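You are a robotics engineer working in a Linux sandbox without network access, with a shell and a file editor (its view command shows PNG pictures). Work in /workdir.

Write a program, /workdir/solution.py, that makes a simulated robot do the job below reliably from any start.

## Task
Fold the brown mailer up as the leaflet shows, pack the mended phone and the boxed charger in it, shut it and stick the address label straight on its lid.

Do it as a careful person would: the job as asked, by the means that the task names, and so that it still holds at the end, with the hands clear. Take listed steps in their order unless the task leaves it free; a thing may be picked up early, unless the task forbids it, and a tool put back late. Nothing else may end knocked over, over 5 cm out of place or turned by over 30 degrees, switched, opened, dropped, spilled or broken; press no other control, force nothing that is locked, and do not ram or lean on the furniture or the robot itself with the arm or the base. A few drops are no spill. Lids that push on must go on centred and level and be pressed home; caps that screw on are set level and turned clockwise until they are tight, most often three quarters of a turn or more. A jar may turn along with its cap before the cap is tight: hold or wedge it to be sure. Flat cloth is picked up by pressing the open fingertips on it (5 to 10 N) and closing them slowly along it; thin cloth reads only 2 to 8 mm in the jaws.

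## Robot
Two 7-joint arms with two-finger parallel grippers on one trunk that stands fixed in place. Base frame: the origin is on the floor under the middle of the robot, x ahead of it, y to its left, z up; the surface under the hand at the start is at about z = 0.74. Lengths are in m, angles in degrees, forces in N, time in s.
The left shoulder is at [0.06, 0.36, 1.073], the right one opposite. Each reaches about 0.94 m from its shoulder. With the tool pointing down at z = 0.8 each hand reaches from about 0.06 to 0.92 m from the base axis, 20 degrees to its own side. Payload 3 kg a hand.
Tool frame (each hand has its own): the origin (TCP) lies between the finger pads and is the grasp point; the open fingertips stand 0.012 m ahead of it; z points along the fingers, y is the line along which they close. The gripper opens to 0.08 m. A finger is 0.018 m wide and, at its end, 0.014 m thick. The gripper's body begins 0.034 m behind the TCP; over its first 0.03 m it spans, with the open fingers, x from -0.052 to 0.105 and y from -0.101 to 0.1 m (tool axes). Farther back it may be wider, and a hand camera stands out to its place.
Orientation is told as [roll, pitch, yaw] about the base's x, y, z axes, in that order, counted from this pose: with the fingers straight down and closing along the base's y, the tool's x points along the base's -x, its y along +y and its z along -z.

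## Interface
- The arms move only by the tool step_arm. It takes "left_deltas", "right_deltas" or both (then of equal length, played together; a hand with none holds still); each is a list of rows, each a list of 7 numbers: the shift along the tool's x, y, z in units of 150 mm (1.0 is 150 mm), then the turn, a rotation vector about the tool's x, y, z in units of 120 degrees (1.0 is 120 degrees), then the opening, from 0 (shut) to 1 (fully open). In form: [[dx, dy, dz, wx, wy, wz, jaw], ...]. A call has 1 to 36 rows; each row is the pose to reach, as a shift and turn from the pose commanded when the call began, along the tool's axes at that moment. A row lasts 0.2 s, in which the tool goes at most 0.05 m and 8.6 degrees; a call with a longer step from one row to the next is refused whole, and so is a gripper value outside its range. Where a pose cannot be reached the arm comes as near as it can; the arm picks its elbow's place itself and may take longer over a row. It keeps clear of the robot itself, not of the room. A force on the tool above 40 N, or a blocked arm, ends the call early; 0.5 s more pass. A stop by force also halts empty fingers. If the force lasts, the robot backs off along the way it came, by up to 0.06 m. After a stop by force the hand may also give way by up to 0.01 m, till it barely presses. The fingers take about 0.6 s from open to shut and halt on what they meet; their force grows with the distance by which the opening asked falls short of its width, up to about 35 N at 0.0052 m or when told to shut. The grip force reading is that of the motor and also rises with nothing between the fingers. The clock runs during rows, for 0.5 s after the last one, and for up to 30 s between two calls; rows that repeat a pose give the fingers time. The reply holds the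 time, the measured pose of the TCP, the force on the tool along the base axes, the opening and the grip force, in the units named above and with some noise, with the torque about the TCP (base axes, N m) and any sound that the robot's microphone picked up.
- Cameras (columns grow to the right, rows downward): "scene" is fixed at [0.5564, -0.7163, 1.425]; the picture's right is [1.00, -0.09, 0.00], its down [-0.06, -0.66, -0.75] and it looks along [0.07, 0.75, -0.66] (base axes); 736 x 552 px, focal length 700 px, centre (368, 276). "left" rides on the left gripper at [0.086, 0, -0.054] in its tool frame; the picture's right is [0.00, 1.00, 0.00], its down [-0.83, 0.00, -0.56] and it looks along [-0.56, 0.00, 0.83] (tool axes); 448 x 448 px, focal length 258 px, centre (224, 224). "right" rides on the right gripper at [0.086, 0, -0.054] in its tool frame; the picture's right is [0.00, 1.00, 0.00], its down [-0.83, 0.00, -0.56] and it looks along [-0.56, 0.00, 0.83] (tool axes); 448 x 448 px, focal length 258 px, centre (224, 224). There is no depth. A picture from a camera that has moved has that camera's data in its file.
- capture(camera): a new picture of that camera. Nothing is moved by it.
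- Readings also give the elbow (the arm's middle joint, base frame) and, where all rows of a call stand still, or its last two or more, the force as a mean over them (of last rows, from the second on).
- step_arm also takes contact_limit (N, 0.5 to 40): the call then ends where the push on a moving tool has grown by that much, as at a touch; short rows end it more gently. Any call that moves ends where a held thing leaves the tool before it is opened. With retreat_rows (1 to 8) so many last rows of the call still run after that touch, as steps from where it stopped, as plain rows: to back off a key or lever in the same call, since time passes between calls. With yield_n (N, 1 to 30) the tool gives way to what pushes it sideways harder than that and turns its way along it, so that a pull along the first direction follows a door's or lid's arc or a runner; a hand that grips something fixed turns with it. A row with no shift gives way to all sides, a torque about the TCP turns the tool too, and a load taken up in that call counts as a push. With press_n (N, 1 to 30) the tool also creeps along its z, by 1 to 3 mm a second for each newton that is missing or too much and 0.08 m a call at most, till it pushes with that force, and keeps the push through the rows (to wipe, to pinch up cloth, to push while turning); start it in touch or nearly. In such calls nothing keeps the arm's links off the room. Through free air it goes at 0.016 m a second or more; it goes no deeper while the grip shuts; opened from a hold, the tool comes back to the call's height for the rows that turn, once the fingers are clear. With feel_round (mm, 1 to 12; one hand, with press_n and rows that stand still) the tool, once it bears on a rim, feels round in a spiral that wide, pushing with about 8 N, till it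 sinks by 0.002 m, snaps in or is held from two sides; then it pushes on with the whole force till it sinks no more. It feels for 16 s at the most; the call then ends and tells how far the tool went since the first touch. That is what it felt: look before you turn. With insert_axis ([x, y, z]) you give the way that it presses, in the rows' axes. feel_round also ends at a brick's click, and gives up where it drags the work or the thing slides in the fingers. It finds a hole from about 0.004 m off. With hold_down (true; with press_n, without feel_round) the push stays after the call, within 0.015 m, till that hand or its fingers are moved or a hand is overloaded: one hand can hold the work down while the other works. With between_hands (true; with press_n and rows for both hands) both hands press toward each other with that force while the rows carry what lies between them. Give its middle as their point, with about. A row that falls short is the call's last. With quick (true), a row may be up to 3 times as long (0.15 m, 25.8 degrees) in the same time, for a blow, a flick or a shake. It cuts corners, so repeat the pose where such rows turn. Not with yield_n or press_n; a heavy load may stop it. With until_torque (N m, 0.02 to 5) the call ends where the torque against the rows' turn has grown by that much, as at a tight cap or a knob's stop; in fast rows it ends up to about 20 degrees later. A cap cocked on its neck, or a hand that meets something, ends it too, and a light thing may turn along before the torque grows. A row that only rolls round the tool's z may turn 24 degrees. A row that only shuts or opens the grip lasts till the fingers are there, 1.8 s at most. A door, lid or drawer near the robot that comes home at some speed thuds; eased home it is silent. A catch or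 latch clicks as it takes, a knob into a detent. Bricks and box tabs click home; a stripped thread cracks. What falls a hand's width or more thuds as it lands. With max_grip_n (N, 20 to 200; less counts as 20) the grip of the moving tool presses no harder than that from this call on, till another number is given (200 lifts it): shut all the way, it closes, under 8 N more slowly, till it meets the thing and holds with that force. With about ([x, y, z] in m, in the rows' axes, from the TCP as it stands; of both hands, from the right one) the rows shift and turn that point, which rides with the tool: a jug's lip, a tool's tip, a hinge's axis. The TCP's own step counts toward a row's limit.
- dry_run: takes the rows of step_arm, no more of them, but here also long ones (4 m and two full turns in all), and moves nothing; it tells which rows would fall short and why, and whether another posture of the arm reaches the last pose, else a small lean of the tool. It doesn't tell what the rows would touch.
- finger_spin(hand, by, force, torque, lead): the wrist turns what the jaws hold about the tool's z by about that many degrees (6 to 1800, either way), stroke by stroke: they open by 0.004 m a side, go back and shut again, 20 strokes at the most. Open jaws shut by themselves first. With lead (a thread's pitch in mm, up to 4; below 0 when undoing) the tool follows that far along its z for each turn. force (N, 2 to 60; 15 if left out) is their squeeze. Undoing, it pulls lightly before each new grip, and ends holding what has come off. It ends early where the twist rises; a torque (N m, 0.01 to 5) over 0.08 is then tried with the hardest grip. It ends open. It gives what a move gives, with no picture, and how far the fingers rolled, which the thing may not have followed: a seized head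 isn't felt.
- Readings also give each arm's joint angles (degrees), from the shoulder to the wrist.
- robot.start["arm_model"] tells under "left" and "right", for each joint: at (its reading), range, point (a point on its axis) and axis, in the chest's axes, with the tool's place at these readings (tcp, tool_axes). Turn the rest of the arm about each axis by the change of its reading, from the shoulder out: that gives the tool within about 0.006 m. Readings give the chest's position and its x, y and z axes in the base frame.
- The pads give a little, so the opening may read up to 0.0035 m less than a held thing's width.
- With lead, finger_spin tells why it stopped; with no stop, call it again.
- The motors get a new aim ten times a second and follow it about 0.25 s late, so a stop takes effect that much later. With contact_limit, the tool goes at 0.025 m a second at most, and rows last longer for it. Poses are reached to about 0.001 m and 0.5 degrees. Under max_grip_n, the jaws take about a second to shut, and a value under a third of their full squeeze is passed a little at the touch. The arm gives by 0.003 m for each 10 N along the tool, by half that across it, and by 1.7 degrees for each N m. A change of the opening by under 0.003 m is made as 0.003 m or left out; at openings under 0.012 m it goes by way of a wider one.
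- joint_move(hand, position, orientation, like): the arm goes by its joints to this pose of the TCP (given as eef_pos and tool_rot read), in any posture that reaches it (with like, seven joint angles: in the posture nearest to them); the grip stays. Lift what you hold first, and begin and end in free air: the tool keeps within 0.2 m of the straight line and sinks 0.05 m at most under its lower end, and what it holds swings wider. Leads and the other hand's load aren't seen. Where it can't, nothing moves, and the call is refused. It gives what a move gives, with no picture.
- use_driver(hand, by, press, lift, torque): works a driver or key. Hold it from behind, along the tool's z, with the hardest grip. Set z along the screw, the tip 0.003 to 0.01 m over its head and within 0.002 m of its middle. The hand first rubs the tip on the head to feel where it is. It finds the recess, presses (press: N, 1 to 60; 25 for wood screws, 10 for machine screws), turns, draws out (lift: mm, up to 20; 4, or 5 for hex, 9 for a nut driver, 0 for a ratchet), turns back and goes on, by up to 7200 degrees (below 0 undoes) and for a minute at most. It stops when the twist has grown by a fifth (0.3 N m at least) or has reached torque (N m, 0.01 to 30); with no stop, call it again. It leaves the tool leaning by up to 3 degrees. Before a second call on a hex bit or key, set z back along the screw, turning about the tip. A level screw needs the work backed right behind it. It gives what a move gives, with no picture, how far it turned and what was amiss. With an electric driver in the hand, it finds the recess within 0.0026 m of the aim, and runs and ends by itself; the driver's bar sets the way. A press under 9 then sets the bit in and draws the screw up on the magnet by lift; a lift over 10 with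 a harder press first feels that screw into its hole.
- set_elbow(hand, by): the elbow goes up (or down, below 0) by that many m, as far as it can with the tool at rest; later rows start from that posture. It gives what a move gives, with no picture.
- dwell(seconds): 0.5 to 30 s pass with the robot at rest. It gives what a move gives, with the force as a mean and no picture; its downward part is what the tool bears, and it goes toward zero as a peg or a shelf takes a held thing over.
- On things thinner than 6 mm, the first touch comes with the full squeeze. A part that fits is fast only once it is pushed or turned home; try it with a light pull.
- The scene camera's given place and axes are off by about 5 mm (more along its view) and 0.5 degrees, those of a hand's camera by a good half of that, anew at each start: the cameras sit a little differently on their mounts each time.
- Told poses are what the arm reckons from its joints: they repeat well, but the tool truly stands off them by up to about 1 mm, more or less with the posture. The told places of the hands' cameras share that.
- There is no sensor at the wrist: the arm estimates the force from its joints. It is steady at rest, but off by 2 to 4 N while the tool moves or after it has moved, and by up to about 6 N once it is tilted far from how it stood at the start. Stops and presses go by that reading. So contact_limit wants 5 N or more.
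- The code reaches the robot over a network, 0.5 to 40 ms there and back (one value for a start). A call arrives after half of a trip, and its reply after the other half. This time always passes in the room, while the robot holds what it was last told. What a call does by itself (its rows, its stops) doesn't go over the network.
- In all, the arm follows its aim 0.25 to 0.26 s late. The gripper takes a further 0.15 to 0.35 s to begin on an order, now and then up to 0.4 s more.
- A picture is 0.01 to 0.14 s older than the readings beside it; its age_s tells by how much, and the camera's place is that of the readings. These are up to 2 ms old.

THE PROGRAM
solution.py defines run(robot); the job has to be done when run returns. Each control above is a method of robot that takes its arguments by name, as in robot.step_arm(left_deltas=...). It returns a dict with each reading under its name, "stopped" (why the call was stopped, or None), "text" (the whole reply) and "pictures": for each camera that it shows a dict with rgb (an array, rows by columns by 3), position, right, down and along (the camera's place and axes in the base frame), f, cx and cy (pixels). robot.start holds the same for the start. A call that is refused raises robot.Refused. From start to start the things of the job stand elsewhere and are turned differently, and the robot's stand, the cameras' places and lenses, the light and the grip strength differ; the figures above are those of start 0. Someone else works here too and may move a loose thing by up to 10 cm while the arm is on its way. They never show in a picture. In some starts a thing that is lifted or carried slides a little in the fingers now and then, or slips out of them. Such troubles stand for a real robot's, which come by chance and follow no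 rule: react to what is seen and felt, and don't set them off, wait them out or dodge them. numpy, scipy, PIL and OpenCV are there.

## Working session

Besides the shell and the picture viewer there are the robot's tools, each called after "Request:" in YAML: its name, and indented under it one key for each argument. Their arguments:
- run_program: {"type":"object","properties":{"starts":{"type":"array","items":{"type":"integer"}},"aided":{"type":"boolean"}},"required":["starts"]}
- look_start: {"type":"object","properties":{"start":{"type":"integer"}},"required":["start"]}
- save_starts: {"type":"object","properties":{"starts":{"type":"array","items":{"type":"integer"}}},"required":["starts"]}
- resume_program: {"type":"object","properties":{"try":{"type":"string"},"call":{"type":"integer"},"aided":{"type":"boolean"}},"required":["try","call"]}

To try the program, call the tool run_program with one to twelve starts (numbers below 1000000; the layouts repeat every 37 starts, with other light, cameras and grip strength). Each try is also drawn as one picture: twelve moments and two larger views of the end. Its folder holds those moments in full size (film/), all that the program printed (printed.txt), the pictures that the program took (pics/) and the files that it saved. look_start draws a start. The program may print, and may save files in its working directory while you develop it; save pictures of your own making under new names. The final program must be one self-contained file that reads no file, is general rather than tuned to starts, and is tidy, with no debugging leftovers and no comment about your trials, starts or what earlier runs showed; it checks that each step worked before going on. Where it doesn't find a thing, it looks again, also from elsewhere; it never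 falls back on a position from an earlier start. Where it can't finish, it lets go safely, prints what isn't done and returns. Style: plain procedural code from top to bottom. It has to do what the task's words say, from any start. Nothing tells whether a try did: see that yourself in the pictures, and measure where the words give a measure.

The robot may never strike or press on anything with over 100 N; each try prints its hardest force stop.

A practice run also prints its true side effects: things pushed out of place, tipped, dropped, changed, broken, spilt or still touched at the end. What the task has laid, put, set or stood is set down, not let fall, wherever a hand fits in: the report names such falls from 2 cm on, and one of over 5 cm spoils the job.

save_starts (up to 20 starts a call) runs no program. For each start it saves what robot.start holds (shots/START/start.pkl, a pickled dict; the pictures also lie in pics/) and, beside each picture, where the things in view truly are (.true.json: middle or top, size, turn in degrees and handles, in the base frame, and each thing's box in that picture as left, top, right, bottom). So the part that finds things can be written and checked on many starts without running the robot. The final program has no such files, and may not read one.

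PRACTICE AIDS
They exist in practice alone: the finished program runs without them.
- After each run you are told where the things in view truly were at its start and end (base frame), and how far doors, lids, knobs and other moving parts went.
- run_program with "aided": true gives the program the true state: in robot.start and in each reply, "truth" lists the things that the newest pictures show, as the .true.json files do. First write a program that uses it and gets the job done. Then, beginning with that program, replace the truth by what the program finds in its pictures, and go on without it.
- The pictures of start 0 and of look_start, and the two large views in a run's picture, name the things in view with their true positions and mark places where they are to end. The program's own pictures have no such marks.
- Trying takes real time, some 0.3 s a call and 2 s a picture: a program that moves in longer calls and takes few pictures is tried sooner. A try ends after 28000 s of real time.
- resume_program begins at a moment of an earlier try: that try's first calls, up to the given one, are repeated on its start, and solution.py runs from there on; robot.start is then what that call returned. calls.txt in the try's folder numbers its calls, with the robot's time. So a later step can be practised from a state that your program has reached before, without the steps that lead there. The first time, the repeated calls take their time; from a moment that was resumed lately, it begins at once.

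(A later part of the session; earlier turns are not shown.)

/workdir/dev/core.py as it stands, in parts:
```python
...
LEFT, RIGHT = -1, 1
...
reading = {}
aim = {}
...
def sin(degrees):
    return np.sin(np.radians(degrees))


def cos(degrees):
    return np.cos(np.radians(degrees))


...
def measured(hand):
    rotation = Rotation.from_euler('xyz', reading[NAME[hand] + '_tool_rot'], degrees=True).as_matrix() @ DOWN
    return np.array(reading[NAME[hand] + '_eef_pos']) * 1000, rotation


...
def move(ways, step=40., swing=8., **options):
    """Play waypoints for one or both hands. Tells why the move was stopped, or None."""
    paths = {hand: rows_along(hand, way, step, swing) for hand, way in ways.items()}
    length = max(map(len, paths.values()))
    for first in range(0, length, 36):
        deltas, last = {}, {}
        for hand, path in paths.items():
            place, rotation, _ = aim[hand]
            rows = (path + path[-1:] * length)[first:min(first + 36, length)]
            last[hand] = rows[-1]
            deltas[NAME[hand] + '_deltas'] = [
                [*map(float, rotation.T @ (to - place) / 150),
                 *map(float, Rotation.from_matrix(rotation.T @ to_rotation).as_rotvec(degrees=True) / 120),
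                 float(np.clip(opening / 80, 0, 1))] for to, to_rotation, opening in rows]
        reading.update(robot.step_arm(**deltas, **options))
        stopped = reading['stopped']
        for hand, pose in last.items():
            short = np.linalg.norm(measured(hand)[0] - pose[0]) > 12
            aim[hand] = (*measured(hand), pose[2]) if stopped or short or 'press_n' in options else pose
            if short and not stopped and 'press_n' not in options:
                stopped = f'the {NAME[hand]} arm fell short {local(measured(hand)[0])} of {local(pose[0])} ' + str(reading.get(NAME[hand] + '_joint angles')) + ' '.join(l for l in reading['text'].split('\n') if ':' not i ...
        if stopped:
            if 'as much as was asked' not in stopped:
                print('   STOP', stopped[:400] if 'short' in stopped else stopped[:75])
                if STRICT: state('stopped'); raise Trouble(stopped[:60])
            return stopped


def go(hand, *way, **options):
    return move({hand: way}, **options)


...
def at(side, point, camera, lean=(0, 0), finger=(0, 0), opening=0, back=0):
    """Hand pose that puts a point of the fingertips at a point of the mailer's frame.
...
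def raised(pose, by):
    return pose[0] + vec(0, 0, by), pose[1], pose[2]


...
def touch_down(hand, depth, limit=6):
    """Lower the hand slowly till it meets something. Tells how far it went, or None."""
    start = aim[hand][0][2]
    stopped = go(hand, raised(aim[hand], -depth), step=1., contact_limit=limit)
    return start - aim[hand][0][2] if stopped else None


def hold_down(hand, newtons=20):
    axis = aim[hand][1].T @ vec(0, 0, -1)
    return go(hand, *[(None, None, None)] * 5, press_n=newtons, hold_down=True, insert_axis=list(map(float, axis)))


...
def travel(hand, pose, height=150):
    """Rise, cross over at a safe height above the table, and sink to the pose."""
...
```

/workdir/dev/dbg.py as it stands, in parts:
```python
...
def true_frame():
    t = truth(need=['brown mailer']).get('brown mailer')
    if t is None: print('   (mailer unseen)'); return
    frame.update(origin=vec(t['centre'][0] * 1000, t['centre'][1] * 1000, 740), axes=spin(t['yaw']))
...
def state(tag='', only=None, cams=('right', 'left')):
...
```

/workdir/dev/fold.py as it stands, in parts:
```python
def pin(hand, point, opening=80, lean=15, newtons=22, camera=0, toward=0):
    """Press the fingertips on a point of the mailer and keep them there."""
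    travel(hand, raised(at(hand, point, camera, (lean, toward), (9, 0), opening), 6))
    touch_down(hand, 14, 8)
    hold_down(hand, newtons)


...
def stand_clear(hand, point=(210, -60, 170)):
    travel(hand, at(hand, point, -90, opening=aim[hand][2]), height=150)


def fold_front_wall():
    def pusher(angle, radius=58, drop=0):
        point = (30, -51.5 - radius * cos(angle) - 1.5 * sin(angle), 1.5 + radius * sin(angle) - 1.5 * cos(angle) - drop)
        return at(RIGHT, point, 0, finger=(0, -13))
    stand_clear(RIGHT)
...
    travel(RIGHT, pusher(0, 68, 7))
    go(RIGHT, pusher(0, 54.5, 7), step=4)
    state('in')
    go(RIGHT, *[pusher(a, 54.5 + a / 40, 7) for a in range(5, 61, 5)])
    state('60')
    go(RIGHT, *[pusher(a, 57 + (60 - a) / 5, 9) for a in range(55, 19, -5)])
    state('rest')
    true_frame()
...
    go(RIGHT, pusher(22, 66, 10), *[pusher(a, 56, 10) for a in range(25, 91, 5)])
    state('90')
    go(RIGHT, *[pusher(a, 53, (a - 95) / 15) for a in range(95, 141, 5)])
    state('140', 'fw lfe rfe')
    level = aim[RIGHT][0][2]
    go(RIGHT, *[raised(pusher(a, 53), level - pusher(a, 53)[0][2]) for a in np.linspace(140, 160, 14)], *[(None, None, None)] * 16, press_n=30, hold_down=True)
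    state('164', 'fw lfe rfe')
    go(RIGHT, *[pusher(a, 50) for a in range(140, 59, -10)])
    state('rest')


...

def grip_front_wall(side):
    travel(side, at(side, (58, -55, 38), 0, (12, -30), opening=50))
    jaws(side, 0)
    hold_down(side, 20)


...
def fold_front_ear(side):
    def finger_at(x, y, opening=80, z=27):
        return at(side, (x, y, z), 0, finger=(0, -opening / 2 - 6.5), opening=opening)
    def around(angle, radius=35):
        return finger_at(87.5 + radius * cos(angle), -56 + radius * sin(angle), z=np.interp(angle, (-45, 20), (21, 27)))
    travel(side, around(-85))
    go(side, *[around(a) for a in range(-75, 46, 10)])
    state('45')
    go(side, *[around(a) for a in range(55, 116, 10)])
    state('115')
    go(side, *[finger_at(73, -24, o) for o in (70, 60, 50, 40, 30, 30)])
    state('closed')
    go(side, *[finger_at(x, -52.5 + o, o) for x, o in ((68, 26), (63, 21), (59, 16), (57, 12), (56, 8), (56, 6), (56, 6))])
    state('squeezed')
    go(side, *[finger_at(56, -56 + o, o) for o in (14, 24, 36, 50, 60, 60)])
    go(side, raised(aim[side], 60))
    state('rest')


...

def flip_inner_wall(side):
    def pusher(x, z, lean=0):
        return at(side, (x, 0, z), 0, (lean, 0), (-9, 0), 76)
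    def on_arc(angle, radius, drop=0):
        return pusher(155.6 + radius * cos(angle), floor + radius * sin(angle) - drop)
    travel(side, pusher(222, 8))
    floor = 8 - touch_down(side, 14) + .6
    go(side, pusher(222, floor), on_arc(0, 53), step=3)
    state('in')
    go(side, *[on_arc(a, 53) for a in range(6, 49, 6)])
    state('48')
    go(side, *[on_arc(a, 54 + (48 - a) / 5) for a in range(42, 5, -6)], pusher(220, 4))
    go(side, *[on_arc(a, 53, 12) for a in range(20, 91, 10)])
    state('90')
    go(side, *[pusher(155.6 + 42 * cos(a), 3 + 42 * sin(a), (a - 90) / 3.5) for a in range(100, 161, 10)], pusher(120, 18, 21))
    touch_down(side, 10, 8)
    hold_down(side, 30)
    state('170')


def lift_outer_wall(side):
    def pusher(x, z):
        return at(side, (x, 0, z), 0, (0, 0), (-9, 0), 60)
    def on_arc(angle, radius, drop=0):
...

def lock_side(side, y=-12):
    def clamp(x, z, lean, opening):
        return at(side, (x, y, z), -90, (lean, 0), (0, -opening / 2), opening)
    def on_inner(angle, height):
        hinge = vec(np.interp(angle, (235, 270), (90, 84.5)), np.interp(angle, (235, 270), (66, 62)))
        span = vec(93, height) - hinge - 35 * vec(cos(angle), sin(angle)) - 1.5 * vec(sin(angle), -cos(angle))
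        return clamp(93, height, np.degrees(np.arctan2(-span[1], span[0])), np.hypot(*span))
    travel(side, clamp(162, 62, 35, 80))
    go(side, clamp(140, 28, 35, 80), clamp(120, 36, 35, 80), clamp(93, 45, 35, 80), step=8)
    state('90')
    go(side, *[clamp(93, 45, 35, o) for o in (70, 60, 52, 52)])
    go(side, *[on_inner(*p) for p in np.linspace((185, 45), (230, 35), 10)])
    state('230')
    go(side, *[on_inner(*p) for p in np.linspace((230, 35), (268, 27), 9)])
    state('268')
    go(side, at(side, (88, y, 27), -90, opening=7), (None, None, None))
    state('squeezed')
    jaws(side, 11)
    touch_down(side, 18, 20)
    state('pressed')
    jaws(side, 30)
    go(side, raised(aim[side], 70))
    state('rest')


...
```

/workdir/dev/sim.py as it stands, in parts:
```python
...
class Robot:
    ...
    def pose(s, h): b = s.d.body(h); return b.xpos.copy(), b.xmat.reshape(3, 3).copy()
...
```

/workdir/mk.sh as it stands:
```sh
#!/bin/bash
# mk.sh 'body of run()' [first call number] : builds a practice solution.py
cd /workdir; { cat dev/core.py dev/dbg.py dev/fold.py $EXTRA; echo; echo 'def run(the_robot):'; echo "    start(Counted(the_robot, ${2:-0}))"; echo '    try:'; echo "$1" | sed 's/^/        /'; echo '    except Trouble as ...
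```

```bash
cd /workdir
python3 - <<'E'
s=open('dev/fold.py').read()
s=s.replace("return finger_at(87.5 + radius * cos(angle), -56 + radius * sin(angle), z=np.interp(angle, (-45, 20), (21, 27)))","return finger_at(87.5 + radius * cos(angle), -56 + radius * sin(angle), np.interp(angle, (-40, 20), (10, 56)), np.interp(angle, (-45, 20), (21, 27)))")
s=s.replace("for o in (70, 60, 50, 40, 30, 30)]","for o in (48, 40, 30, 30)]")
open('dev/fold.py','w').write(s)
E
./mk.sh "true_frame(); stand_clear(RIGHT); pin_side(LEFT); flip_back_ear(RIGHT); stand_clear(LEFT); true_frame()
slide_mailer(RIGHT, RIGHT, vec(520, -130, 740), spin(-90)); true_frame(); pin_side(RIGHT); true_frame(); flip_back_ear(LEFT); stand_clear(RIGHT); true_frame(); mark('front')
fold_front_wall()
stand_clear(RIGHT); true_frame(); mark('ears'); grip_front_wall(LEFT); true_frame(); fold_front_ear(RIGHT); let_go(LEFT)
stand_clear(LEFT); true_frame(); grip_front_wall(RIGHT); true_frame(); fold_front_ear(LEFT); let_go(RIGHT)
stand_clear(RIGHT); true_frame(); mark('side'); pin_side(LEFT); true_frame()
flip_inner_wall(RIGHT); stand_clear(LEFT); true_frame(); raise_back_wall(); true_frame(); pin_side(LEFT); true_frame(); lift_outer_wall(RIGHT); stand_clear(RIGHT); true_frame(); mark('hold'); hold_back_wall(); true_frame(); bend_lid_back(); mark('lock'); true_frame(); lock_side(RIGHT)"
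```

```text
(no output)
```

Request:
run_program:
  starts: [2]
  aided: true

```text
start 2: the program ran to its end; ended at 110 s after 91 calls; force stops 1, the hardest at 46 N; side effects: parcel is still touched; parcel back is still touched; picture: runs/034_start2/film.png
truly, at the start (base frame, m): brown mailer middle [0.515, -0.114, 0.741], turned -87.0 degrees; mended phone middle [0.464, 0.164, 0.748], turned -140.0 degrees; brown mailer inside top [0.519, -0.114, 0.743], turned -87.0 degrees; boxed charger middle [0.675, 0.098, 0.749], turned -34.0 degrees; address label middle [0.684, -0.37, 0.815], turned -94.0 degrees; brown mailer right inner wall middle [0.524, -0.298, 0.741], turned to -0.0 degrees (shut 90.0, open 0.0); brown mailer right wall top middle [0.522, -0.266, 0.741], turned to -0.0 degrees (shut 90.0, open 0.0); brown mailer right outer wall middle [0.521, -0.234, 0.741], turned to -0.0 degrees (shut 90.0, open 0.0); label feeder middle [0.729, -0.374, 0.777], turned -94.0 degrees; brown mailer right back ear middle [0.599, -0.22, 0.741], turned to 0.0 degrees (shut 90.0, open 0.0); keypad middle [0.615, 0.37, 0.756], turned -90.0 degrees; brown mailer right front ear middle [0.441, -0.228, 0.741], turned to -0.0 degrees (shut 90.0, open 0.0); brown mailer right lid wing middle [0.68, -0.207, 0.741], turned to 0.0 degrees (shut 90.0, open 0.0); brown mailer left lid wing middle [0.67, -0.006, 0.741], turned to 0.0 degrees (shut 90.0, open 0.0); brown mailer left inner wall middle [0.507, 0.07, 0.741], turned to -0.0 degrees (shut 90.0, open 0.0); brown mailer left back ear middle [0.589, -0.001, 0.741], turned to 0.0 degrees (shut 90.0, open 0.0)
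truly, at the end (base frame, m): brown mailer middle [0.521, -0.13, 0.742], turned -90.0 degrees; brown mailer inside top [0.525, -0.13, 0.743], turned -90.0 degrees; address label middle [0.684, -0.37, 0.815], turned -94.0 degrees; brown mailer back wall middle [0.601, -0.13, 0.742], turned to -0.0 degrees (shut 90.0, open 0.0); brown mailer front wall middle [0.441, -0.13, 0.742], turned to 0.0 degrees (shut 90.0, open 0.0); brown mailer left back ear middle [0.6, -0.042, 0.764], turned to 88.1 degrees (shut 90.0, open 0.0); brown mailer right front ear middle [0.442, -0.24, 0.742], turned to 1.2 degrees (shut 90.0, open 0.0); brown mailer left outer wall middle [0.521, -0.01, 0.742], turned to 0.2 degrees (shut 90.0, open 0.0); brown mailer right back ear middle [0.6, -0.219, 0.764], turned to 88.1 degrees (shut 90.0, open 0.0); brown mailer left front ear middle [0.442, -0.02, 0.742], turned to 1.3 degrees (shut 90.0, open 0.0); brown mailer right outer wall middle [0.521, -0.25, 0.742], turned to 0.0 degrees (shut 90.0, open 0.0); brown mailer right wall top middle [0.521, -0.283, 0.742], turned to 0.7 degrees (shut 90.0, open 0.0); brown mailer right inner wall middle [0.52, -0.314, 0.742], turned to -0.0 degrees (shut 90.0, open 0.0); label feeder middle [0.729, -0.374, 0.777], turned -94.0 degrees; leaflet middle [0.909, -0.186, 0.873], turned -91.0 degrees
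truly, parts that move: brown mailer right inner wall turns from 90 (shut) to 0 (open) degrees: -0 at the start, -0 to -0 on the way, -0 at the end; brown mailer right wall top turns from 90 (shut) to 0 (open) degrees: -0 at the start, -0 to 0.7 on the way, 0.7 at the end; brown mailer right outer wall turns from 90 (shut) to 0 (open) degrees: -0 at the start, -0.1 to -0 on the way, 0 at the end; brown mailer right back ear turns from 90 (shut) to 0 (open) degrees: 0 at the start, 0 to 172 on the way, 88.1 at the end; brown mailer right front ear turns from 90 (shut) to 0 (open) degrees: -0 at the start, -0 to 1.2 on the way, 1.2 at the end; brown mailer right lid wing turns from 90 (shut) to 0 (open) degrees: 0 at the start, 0 to 0 on the way, 0 at the end; brown mailer left lid wing turns from 90 (shut) to 0 (open) degrees: 0 at the start, 0 to 0.8 on the way, 0.7 at the end; brown mailer left inner wall turns from 90 (shut) to 0 (open) degrees: -0 at the start, -0 to -0 on the way, -0 at the end
in:  | d=(0,1,2) dyaw=0 tilt=0 | L[-4 -5 22] R[ 8 -1  0] sw 65 58  
48: rbea=48 | d=(0,1,1) dyaw=0 tilt=0 | L[-5 -4 21] R[ 7 -2  3] sw 65 57  
rest: rbea=21 | d=(0,1,1) dyaw=0 tilt=0 | L[-4 -4 21] sw 65 57  
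90: rbea=93 | d=(0,1,2) dyaw=0 tilt=0 | L[-4 -4 21] sw 65 57  
170: rbea=172 | d=(0,1,1) dyaw=0 tilt=0 | L[-3 -4 21] R[ 5 -2  7] sw 65 59  
rest: rbea=89 | d=(0,1,1) dyaw=0 tilt=0 | L[-4 -4 22] R[-3  0 -2] sw 65 57  
in: rbea=88 | d=(0,0,2) dyaw=0 tilt=0 | L[-8 -3  1] R[ 2 -3 21] sw 76 67  
48: lbea=49 rbea=88 | d=(0,0,1) dyaw=0 tilt=0 | L[-4 -2  2] R[ 2 -4 21] sw 76 67  
rest: lbea=21 rbea=88 | d=(0,0,1) dyaw=0 tilt=0 | R[ 2 -4 22] sw 75 67  
90: lbea=92 rbea=88 | d=(0,1,2) dyaw=0 tilt=0 | R[ 3 -4 22] sw 76 67  
170: lbea=172 rbea=88 | d=(0,1,1) dyaw=0 tilt=0 | L[-6 -6  9] R[ 3 -3 21] sw 76 67  
rest: lbea=88 rbea=88 | d=(0,1,1) dyaw=0 tilt=0 | R[ 3 -4 22] sw 73 67  
== front @77
   STOP stopped in row 4 (right hand): the force on the tool passed its limit at 46
stopped: lbea=88 rbea=88 | d=(0,0,1) dyaw=0 tilt=0 | L[-5 -4  7] sw 70 55  
TROUBLE stopped in row 4 (right hand): the force on the tool passed
```

```bash
cd /workdir; python3 - <<'E'
s=open('dev/fold.py').read()
def cut(a,b,new):
    global s
    i=s.index(a); j=s.index(b,i); s=s[:i]+new+s[j:]
cut("def fold_front_wall","def grip_front_wall",'''def lift_edge(hand, pusher, length, bite=3., run_up=9):
    """Bring a flat panel up to 48 degrees by the friction of a fingertip on its free edge.

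    pusher(out, z) is the hand's pose with the fingertip that far out from the crease and at that height.
    """
    travel(hand, pusher(length + run_up, 8))
    floor = 8 - touch_down(hand, 14) + .6
    go(hand, pusher(length + run_up, floor), pusher(length + 6, floor))
    go(hand, pusher(length - bite, floor), step=3)
    state('in')
    go(hand, *[pusher((length - bite) * cos(a), floor + (length - bite) * sin(a)) for a in range(6, 49, 6)])
    state('48')


def fold_front_wall():
    def pusher(out, z):
        return at(RIGHT, (30, -51.5 - out, z), 0, finger=(0, -13))
    def on_wall(angle, radius, drop=0):
        return pusher(radius * cos(angle) + 1.5 * sin(angle), 1.5 + radius * sin(angle) - 1.5 * cos(angle) - drop)
    stand_clear(RIGHT)
    pin(LEFT, (38, 55, 3), lean=22, newtons=25)
    lift_edge(RIGHT, pusher, 58, bite=4)
    go(RIGHT, pusher(15, 41), step=5)
    go(RIGHT, pusher(68, 30), step=10)
    state('rest')
    true_frame()
    pin(LEFT, (38, 112, 3), lean=22, newtons=25)
    go(RIGHT, on_wall(22, 66, 10), *[on_wall(a, 56, 10) for a in range(25, 91, 5)])
    state('90')
    go(RIGHT, *[on_wall(a, 53, (a - 95) / 15) for a in range(95, 141, 5)])
    state('140', 'fw lfe rfe')
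    level = aim[RIGHT][0][2]
    go(RIGHT, *[raised(on_wall(a, 53), level - on_wall(a, 53)[0][2]) for a in np.linspace(140, 160, 14)], *[(None, None, None)] * 16, press_n=30, hold_down=True)
    state('164', 'fw lfe rfe')
    go(RIGHT, *[on_wall(a, 50) for a in range(140, 59, -10)])
    state('rest')


def flip_back_ear(side):
    def pusher(out, z):
        return at(side, (87.5 + out, 73, z), -90, finger=(0, 13))
    lift_edge(side, pusher, 47.5)
    go(side, pusher(0, 34), step=5)
    state('90')
    go(side, *[pusher(37 * cos(a), 3 + 37 * sin(a)) for a in range(110, 151, 10)], pusher(-45.5, 14), pusher(-47.5, 6))
    state('170')
    go(side, pusher(-37, 30), pusher(-12, 60), pusher(12, 70))
    state('rest')


''')
cut("def flip_inner_wall","def lock_side",'''def flip_inner_wall(side):
    def pusher(out, z, lean=0):
        return at(side, (155.6 + out, 0, z), 0, (lean, 0), (-9, 0), 76)
    lift_edge(side, pusher, 56)
    go(side, pusher(0, 40), step=5)
    state('90')
    go(side, *[pusher(42 * cos(a), 3 + 42 * sin(a), (a - 90) / 3.5) for a in range(100, 161, 10)], pusher(-35.6, 18, 21))
    touch_down(side, 10, 8)
    hold_down(side, 30)
    state('170')


def lift_outer_wall(side):
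    def pusher(out, z):
        return at(side, (91 + out, 0, z), 0, (0, 0), (-9, 0), 60)
    lift_edge(side, pusher, 66, run_up=48)
    go(side, pusher(2, 46), *[(None, None, None)] * 10, step=6)
    state('90')
    go(side, pusher(59, 40), pusher(84, 40), step=10)
    state('rest')


''')
open('dev/fold.py','w').write(s)
E
./mk.sh "true_frame(); fold_front_wall()
stand_clear(RIGHT); true_frame(); mark('ears'); grip_front_wall(LEFT); true_frame(); fold_front_ear(RIGHT); let_go(LEFT)
stand_clear(LEFT); true_frame(); grip_front_wall(RIGHT); true_frame(); fold_front_ear(LEFT); let_go(RIGHT)
stand_clear(RIGHT); true_frame(); mark('side'); pin_side(LEFT); true_frame()
flip_inner_wall(RIGHT); stand_clear(LEFT); true_frame(); raise_back_wall(); true_frame(); pin_side(LEFT); true_frame(); lift_outer_wall(RIGHT); stand_clear(RIGHT); true_frame(); mark('hold'); hold_back_wall(); true_frame(); bend_lid_back(); mark('lock'); true_frame(); lock_side(RIGHT)" 77
```

```text
(no output)
```

Request:
resume_program:
  try: "034_start2"
  call: 77
  aided: true

```text
start 2: the program ran to its end; ended at 120 s after 28 calls; force stops 0; side effects: none; picture: runs/035_start2/film.png
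truly, at the start (base frame, m): brown mailer middle [0.515, -0.114, 0.741], turned -87.0 degrees; mended phone middle [0.464, 0.164, 0.748], turned -140.0 degrees; brown mailer inside top [0.519, -0.114, 0.743], turned -87.0 degrees; boxed charger middle [0.675, 0.098, 0.749], turned -34.0 degrees; address label middle [0.684, -0.37, 0.815], turned -94.0 degrees; brown mailer right inner wall middle [0.524, -0.298, 0.741], turned to -0.0 degrees (shut 90.0, open 0.0); brown mailer right wall top middle [0.522, -0.266, 0.741], turned to -0.0 degrees (shut 90.0, open 0.0); brown mailer right outer wall middle [0.521, -0.234, 0.741], turned to -0.0 degrees (shut 90.0, open 0.0); label feeder middle [0.729, -0.374, 0.777], turned -94.0 degrees; brown mailer right back ear middle [0.599, -0.22, 0.741], turned to 0.0 degrees (shut 90.0, open 0.0); keypad middle [0.615, 0.37, 0.756], turned -90.0 degrees; brown mailer right front ear middle [0.441, -0.228, 0.741], turned to -0.0 degrees (shut 90.0, open 0.0); brown mailer right lid wing middle [0.68, -0.207, 0.741], turned to 0.0 degrees (shut 90.0, open 0.0); brown mailer left lid wing middle [0.67, -0.006, 0.741], turned to 0.0 degrees (shut 90.0, open 0.0); brown mailer left inner wall middle [0.507, 0.07, 0.741], turned to -0.0 degrees (shut 90.0, open 0.0); brown mailer left back ear middle [0.589, -0.001, 0.741], turned to 0.0 degrees (shut 90.0, open 0.0)
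truly, at the end (base frame, m): brown mailer middle [0.522, -0.13, 0.742], turned -90.0 degrees; brown mailer inside top [0.526, -0.13, 0.743], turned -90.0 degrees; address label middle [0.684, -0.37, 0.815], turned -94.0 degrees; brown mailer front wall middle [0.447, -0.13, 0.757], turned to 33.8 degrees (shut 90.0, open 0.0); brown mailer right front ear middle [0.448, -0.24, 0.757], turned to 1.2 degrees (shut 90.0, open 0.0); brown mailer left back ear middle [0.601, -0.042, 0.764], turned to 88.1 degrees (shut 90.0, open 0.0); brown mailer back wall middle [0.603, -0.13, 0.742], turned to -0.0 degrees (shut 90.0, open 0.0); brown mailer left front ear middle [0.448, -0.02, 0.757], turned to 1.3 degrees (shut 90.0, open 0.0); brown mailer right outer wall middle [0.522, -0.25, 0.742], turned to 0.0 degrees (shut 90.0, open 0.0); brown mailer right back ear middle [0.601, -0.218, 0.764], turned to 88.1 degrees (shut 90.0, open 0.0); brown mailer left outer wall middle [0.522, -0.01, 0.742], turned to 0.2 degrees (shut 90.0, open 0.0); brown mailer lid middle [0.682, -0.13, 0.742], turned to 0.0 degrees (shut 90.0, open 0.0); brown mailer left lid wing middle [0.682, -0.029, 0.742], turned to 0.7 degrees (shut 90.0, open 0.0); brown mailer right wall top middle [0.522, -0.282, 0.742], turned to 0.7 degrees (shut 90.0, open 0.0); brown mailer left wall top middle [0.522, 0.022, 0.742], turned to 0.7 degrees (shut 90.0, open 0.0); brown mailer right inner wall middle [0.522, -0.314, 0.742], turned to -0.0 degrees (shut 90.0, open 0.0)
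truly, parts that move: brown mailer right inner wall turns from 90 (shut) to 0 (open) degrees: -0 at the start, -0 to -0 on the way, -0 at the end; brown mailer right wall top turns from 90 (shut) to 0 (open) degrees: -0 at the start, -0 to 0.7 on the way, 0.7 at the end; brown mailer right outer wall turns from 90 (shut) to 0 (open) degrees: -0 at the start, -0.1 to 0.1 on the way, 0 at the end; brown mailer right back ear turns from 90 (shut) to 0 (open) degrees: 0 at the start, 0 to 172 on the way, 88.1 at the end; brown mailer right front ear turns from 90 (shut) to 0 (open) degrees: -0 at the start, -0 to 1.2 on the way, 1.2 at the end; brown mailer right lid wing turns from 90 (shut) to 0 (open) degrees: 0 at the start, 0 to 0 on the way, 0 at the end; brown mailer left lid wing turns from 90 (shut) to 0 (open) degrees: 0 at the start, 0 to 0.8 on the way, 0.7 at the end; brown mailer left inner wall turns from 90 (shut) to 0 (open) degrees: -0 at the start, -0 to -0 on the way, -0 at the end
in: lbea=88 rbea=88 | d=(0,0,1) dyaw=0 tilt=0 | L[-5 -5 24] R[  1 -10   0] sw 71 55  
48: fwa=46 lbea=88 rbea=88 | d=(0,1,1) dyaw=0 tilt=0 | L[-6 -4 26] R[  5 -14   2] sw 71 53  
rest: fwa=34 lbea=88 rbea=88 | d=(0,2,1) dyaw=0 tilt=0 | L[-7 -5 26] sw 71 53  
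   STOP the left arm fell short [-34.2  52.9 137.3] of [-33.7  53.9 150. ] [-19.7, 69.5, 70.7, 101.4, -64.9, 47.3, -19.1]left joints allow a turn about the tool's z of: [190.0, -200.0]
stopped: fwa=34 lbea=88 rbea=88 | d=(-0,-1,2) dyaw=0 tilt=0 |  sw 68 53  
TROUBLE the left arm fell short [-34.2  52.9 137.3] of [-33.7  53.9
```

```bash
cd /workdir
python3 - <<'E'
s=open('dev/core.py').read()
s=s.replace("""            if short and not stopped and 'press_n' not in options:
""","""            if not stopped and 'out of reach' in reading['text']:
                aim[hand] = (*measured(hand), pose[2])
""")
open('dev/core.py','w').write(s)
E
./mk.sh "true_frame(); fold_front_wall()
stand_clear(RIGHT); true_frame(); mark('ears'); grip_front_wall(LEFT); true_frame(); fold_front_ear(RIGHT); let_go(LEFT)
stand_clear(LEFT); true_frame(); grip_front_wall(RIGHT); true_frame(); fold_front_ear(LEFT); let_go(RIGHT)
stand_clear(RIGHT); true_frame(); mark('side'); pin_side(LEFT); true_frame()
flip_inner_wall(RIGHT); stand_clear(LEFT); true_frame(); raise_back_wall(); true_frame(); pin_side(LEFT); true_frame(); lift_outer_wall(RIGHT); stand_clear(RIGHT); true_frame(); mark('hold'); hold_back_wall(); true_frame(); bend_lid_back(); mark('lock'); true_frame(); lock_side(RIGHT)" 77
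```

```text
(no output)
```

Request:
resume_program:
  try: "034_start2"
  call: 77
  aided: true

```text
start 2: the program ran to its end; ended at 356 s after 231 calls; force stops 0; side effects: parcel left back ear is still touched; picture: runs/036_start2/film.png
truly, at the start (base frame, m): brown mailer middle [0.515, -0.114, 0.741], turned -87.0 degrees; mended phone middle [0.464, 0.164, 0.748], turned -140.0 degrees; brown mailer inside top [0.519, -0.114, 0.743], turned -87.0 degrees; boxed charger middle [0.675, 0.098, 0.749], turned -34.0 degrees; address label middle [0.684, -0.37, 0.815], turned -94.0 degrees; brown mailer right inner wall middle [0.524, -0.298, 0.741], turned to -0.0 degrees (shut 90.0, open 0.0); brown mailer right wall top middle [0.522, -0.266, 0.741], turned to -0.0 degrees (shut 90.0, open 0.0); brown mailer right outer wall middle [0.521, -0.234, 0.741], turned to -0.0 degrees (shut 90.0, open 0.0); label feeder middle [0.729, -0.374, 0.777], turned -94.0 degrees; brown mailer right back ear middle [0.599, -0.22, 0.741], turned to 0.0 degrees (shut 90.0, open 0.0); keypad middle [0.615, 0.37, 0.756], turned -90.0 degrees; brown mailer right front ear middle [0.441, -0.228, 0.741], turned to -0.0 degrees (shut 90.0, open 0.0); brown mailer right lid wing middle [0.68, -0.207, 0.741], turned to 0.0 degrees (shut 90.0, open 0.0); brown mailer left lid wing middle [0.67, -0.006, 0.741], turned to 0.0 degrees (shut 90.0, open 0.0); brown mailer left inner wall middle [0.507, 0.07, 0.741], turned to -0.0 degrees (shut 90.0, open 0.0); brown mailer left back ear middle [0.589, -0.001, 0.741], turned to 0.0 degrees (shut 90.0, open 0.0)
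truly, at the end (base frame, m): brown mailer middle [0.535, -0.138, 0.742], turned -82.0 degrees; brown mailer inside top [0.539, -0.137, 0.743], turned -82.0 degrees; boxed charger middle [0.675, 0.098, 0.749], turned -34.0 degrees; address label middle [0.684, -0.37, 0.815], turned -94.0 degrees; brown mailer right wall top middle [0.547, -0.225, 0.802], turned to 38.6 degrees (shut 90.0, open 0.0); brown mailer left back ear middle [0.551, -0.046, 0.768], turned to 86.2 degrees (shut 90.0, open 0.0); brown mailer left wall top middle [0.515, 0.013, 0.742], turned to 0.7 degrees (shut 90.0, open 0.0); brown mailer left outer wall middle [0.519, -0.019, 0.742], turned to 0.9 degrees (shut 90.0, open 0.0); brown mailer right inner wall middle [0.546, -0.214, 0.778], turned to 122.5 degrees (shut 90.0, open 0.0); brown mailer right outer wall middle [0.547, -0.228, 0.771], turned to 90.1 degrees (shut 90.0, open 0.0); brown mailer right front ear middle [0.516, -0.229, 0.771], turned to 89.9 degrees (shut 90.0, open 0.0); brown mailer left front ear middle [0.492, -0.056, 0.771], turned to 92.9 degrees (shut 90.0, open 0.0); brown mailer left inner wall middle [0.511, 0.045, 0.743], turned to -0.0 degrees (shut 90.0, open 0.0); brown mailer left lid wing middle [0.609, -0.026, 0.832], turned to 0.7 degrees (shut 90.0, open 0.0); brown mailer right lid wing middle [0.636, -0.225, 0.832], turned to 0.0 degrees (shut 90.0, open 0.0); brown mailer front wall middle [0.481, -0.145, 0.77], turned to 84.4 degrees (shut 90.0, open 0.0)
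truly, parts that move: brown mailer right inner wall turns from 90 (shut) to 0 (open) degrees: -0 at the start, -0 to 154.9 on the way, 122.5 at the end; brown mailer right wall top turns from 90 (shut) to 0 (open) degrees: -0 at the start, -0 to 52.3 on the way, 38.6 at the end; brown mailer right outer wall turns from 90 (shut) to 0 (open) degrees: -0 at the start, -0.3 to 90.5 on the way, 90.1 at the end; brown mailer right back ear turns from 90 (shut) to 0 (open) degrees: 0 at the start, 0 to 89.4 on the way, 89.4 at the end; brown mailer right front ear turns from 90 (shut) to 0 (open) degrees: -0 at the start, -78.8 to 172 on the way, 89.9 at the end; brown mailer right lid wing turns from 90 (shut) to 0 (open) degrees: 0 at the start, 0 to 0.7 on the way, 0 at the end; brown mailer left lid wing turns from 90 (shut) to 0 (open) degrees: 0 at the start, 0 to 0.7 on the way, 0.7 at the end; brown mailer left inner wall turns from 90 (shut) to 0 (open) degrees: -0 at the start, -0 to -0 on the way, -0 at the end
4 riwa=155 rwto=25 | d=(0,0,1) dyaw=0 tilt=0 | L[0 2 3] R[-2 -4 31] sw 79 69  
55: fwa=84 lbea=90 lfea=93 rbea=88 rfea=94 riwa=155 rwto=25 | d=(-0,-2,1) dyaw=1 tilt=0 | L[0 3 3] R[-2 -3 30] sw 75 68  
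90: bwa=93 fwa=84 lbea=91 lfea=93 rbea=88 rfea=94 riwa=155 rwto=25 | d=(-0,-2,1) dyaw=1 tilt=0 | L[-1 -6 12] R[-2 -2 30] sw 72 68  
held: bwa=93 lbea=91 lfea=93 rbea=88 rfea=94 riwa=155 rwto=25 | d=(-0,-2,1) dyaw=1 tilt=0 | L[-3 -7 18] R[-1 -2 30] sw 73 69  
rest: lbea=87 lfea=93 rbea=88 rfea=94 riwa=155 rwto=25 | d=(-0,-1,1) dyaw=1 tilt=0 | L[-1 -3 -1] R[-1 -4 31] sw 74 68  
in: bwa=48 fwa=84 lbea=87 lfea=93 rbea=88 rfea=94 riwa=101 rwto=11 | d=(0,0,1) dyaw=0 tilt=0 | L[-3 -5 20] R[ 6 -2 -1] sw 79 57  
48: bwa=48 fwa=84 lbea=87 lfea=93 rbea=88 rfea=94 riwa=94 rowa=47 rwto=12 | d=(0,1,1) dyaw=0 tilt=0 | L[-3 -5 21] R[ 4 -1  0] sw 79 56  
90: bwa=48 fwa=84 lbea=87 lfea=93 rbea=88 rfea=94 riwa=92 rowa=89 rwto=9 | d=(0,1,2) dyaw=0 tilt=0 | L[-3 -5 21] sw 79 57  
rest: bwa=47 fwa=84 lbea=87 lfea=93 rbea=88 rfea=94 riwa=92 rowa=46 rwto=10 | d=(1,1,1) dyaw=0 tilt=0 | L[-3 -5 22] R[-3 -1 -1] sw 79 55  
== hold @261
touch: bwa=47 fwa=84 lbea=88 lfea=93 rfea=94 riwa=92 rowa=46 rwto=10 | d=(-1,-1,1) dyaw=0 tilt=0 |  sw 62 69  
90: bwa=93 fwa=84 lbea=91 lfea=93 riwa=92 rwto=10 | d=(-1,0,1) dyaw=0 tilt=0 | L[-2 -1 17] sw 58 69  
held: bwa=93 fwa=84 lbea=91 lfea=93 riwa=92 rwto=10 | d=(-1,0,1) dyaw=0 tilt=0 | L[-2 -1 19] sw 58 69  
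lid: bwa=93 lbea=87 lfea=93 li=-99 rbea=88 riwa=92 rowa=46 rwto=10 | d=(5,9,1) dyaw=6 tilt=0 | L[ 1 -2 17] R[-2  2  4] sw 58 69  
rest: lbea=87 lfea=93 li=-51 rbea=88 rfea=94 riwa=92 rwto=10 | d=(5,9,1) dyaw=6 tilt=0 | L[ 1 -2 18] sw 58 62  
== lock @283
90: bwa=93 fwa=84 lbea=87 lfea=93 rfea=94 riwa=92 rowa=89 rwto=10 | d=(0,0,2) dyaw=0 tilt=0 | L[-1 -3 19] R[ 4  1 -1] sw 58 82  
230: bwa=92 fwa=84 lbea=87 lfea=93 li=-51 rfea=94 riwa=124 rowa=90 rwto=16 | d=(0,0,1) dyaw=0 tilt=0 | L[ 0 -2 19] sw 57 67  
268: bwa=92 fwa=84 lbea=87 lfea=93 li=-51 rfea=90 riwa=129 rowa=90 rwto=38 | d=(0,0,1) dyaw=0 tilt=0 | L[ 0 -1 19] R[-8 -2  9] sw 57 62  
squeezed: bwa=92 fwa=84 lbea=87 lfea=93 li=-51 rfea=90 riwa=125 rowa=90 rwto=49 | d=(0,0,1) dyaw=0 tilt=0 | L[ 0 -1 19] R[-5  0  5] sw 57 62  
pressed: bwa=92 fwa=84 lbea=86 lfea=93 li=-51 rfea=90 riwa=123 rowa=90 rwto=52 | d=(1,-0,1) dyaw=0 tilt=0 | L[ 0 -3 19] R[-4  0  1] sw 57 61  
rest: fwa=84 lbea=86 lfea=93 rfea=90 riwa=122 rowa=90 rwto=39 | d=(1,-0,2) dyaw=0 tilt=0 | L[ 0 -2 18] R[-1  1 -3] sw 57 59
```

```bash
cd /workdir; ls; wc -l dev/*.py; cat mk.sh pr.sh
```

```text
__pycache__
dev
mk.sh
mont.py
pics
pr.sh
runs
shots
solution.py
start0
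view
   18 dev/arm.py
  171 dev/core.py
   39 dev/dbg.py
   17 dev/e1.py
   21 dev/e2.py
   22 dev/e3.py
   23 dev/e4.py
   34 dev/e5.py
   19 dev/e6.py
  203 dev/fold.py
  105 dev/lib0.py
   26 dev/maps.py
   16 dev/near.py
    8 dev/play.py
  191 dev/sim.py
   11 dev/t0.py
   12 dev/tools.py
  936 total
#!/bin/bash
# mk.sh 'body of run()' [first call number] : builds a practice solution.py
cd /workdir; { cat dev/core.py dev/dbg.py dev/fold.py $EXTRA; echo; echo 'def run(the_robot):'; echo "    start(Counted(the_robot, ${2:-0}))"; echo '    try:'; echo "$1" | sed 's/^/        /'; echo '    except Trouble as t: print("TROUBLE", t)'; } > solution.py; python3 -m py_compile solution.py
#!/bin/bash
# pr.sh [from] [to]: compact print of the newest run
f=$(ls -d /workdir/runs/* | tail -1)/printed.txt; sed -n "${1:-1},${2:-999}p" $f | sed 's/ .bea=8[789]//g;s/ | d=/ /;s/dyaw=//;s/tilt=//;s/  */ /g' | cut -c1-150
```

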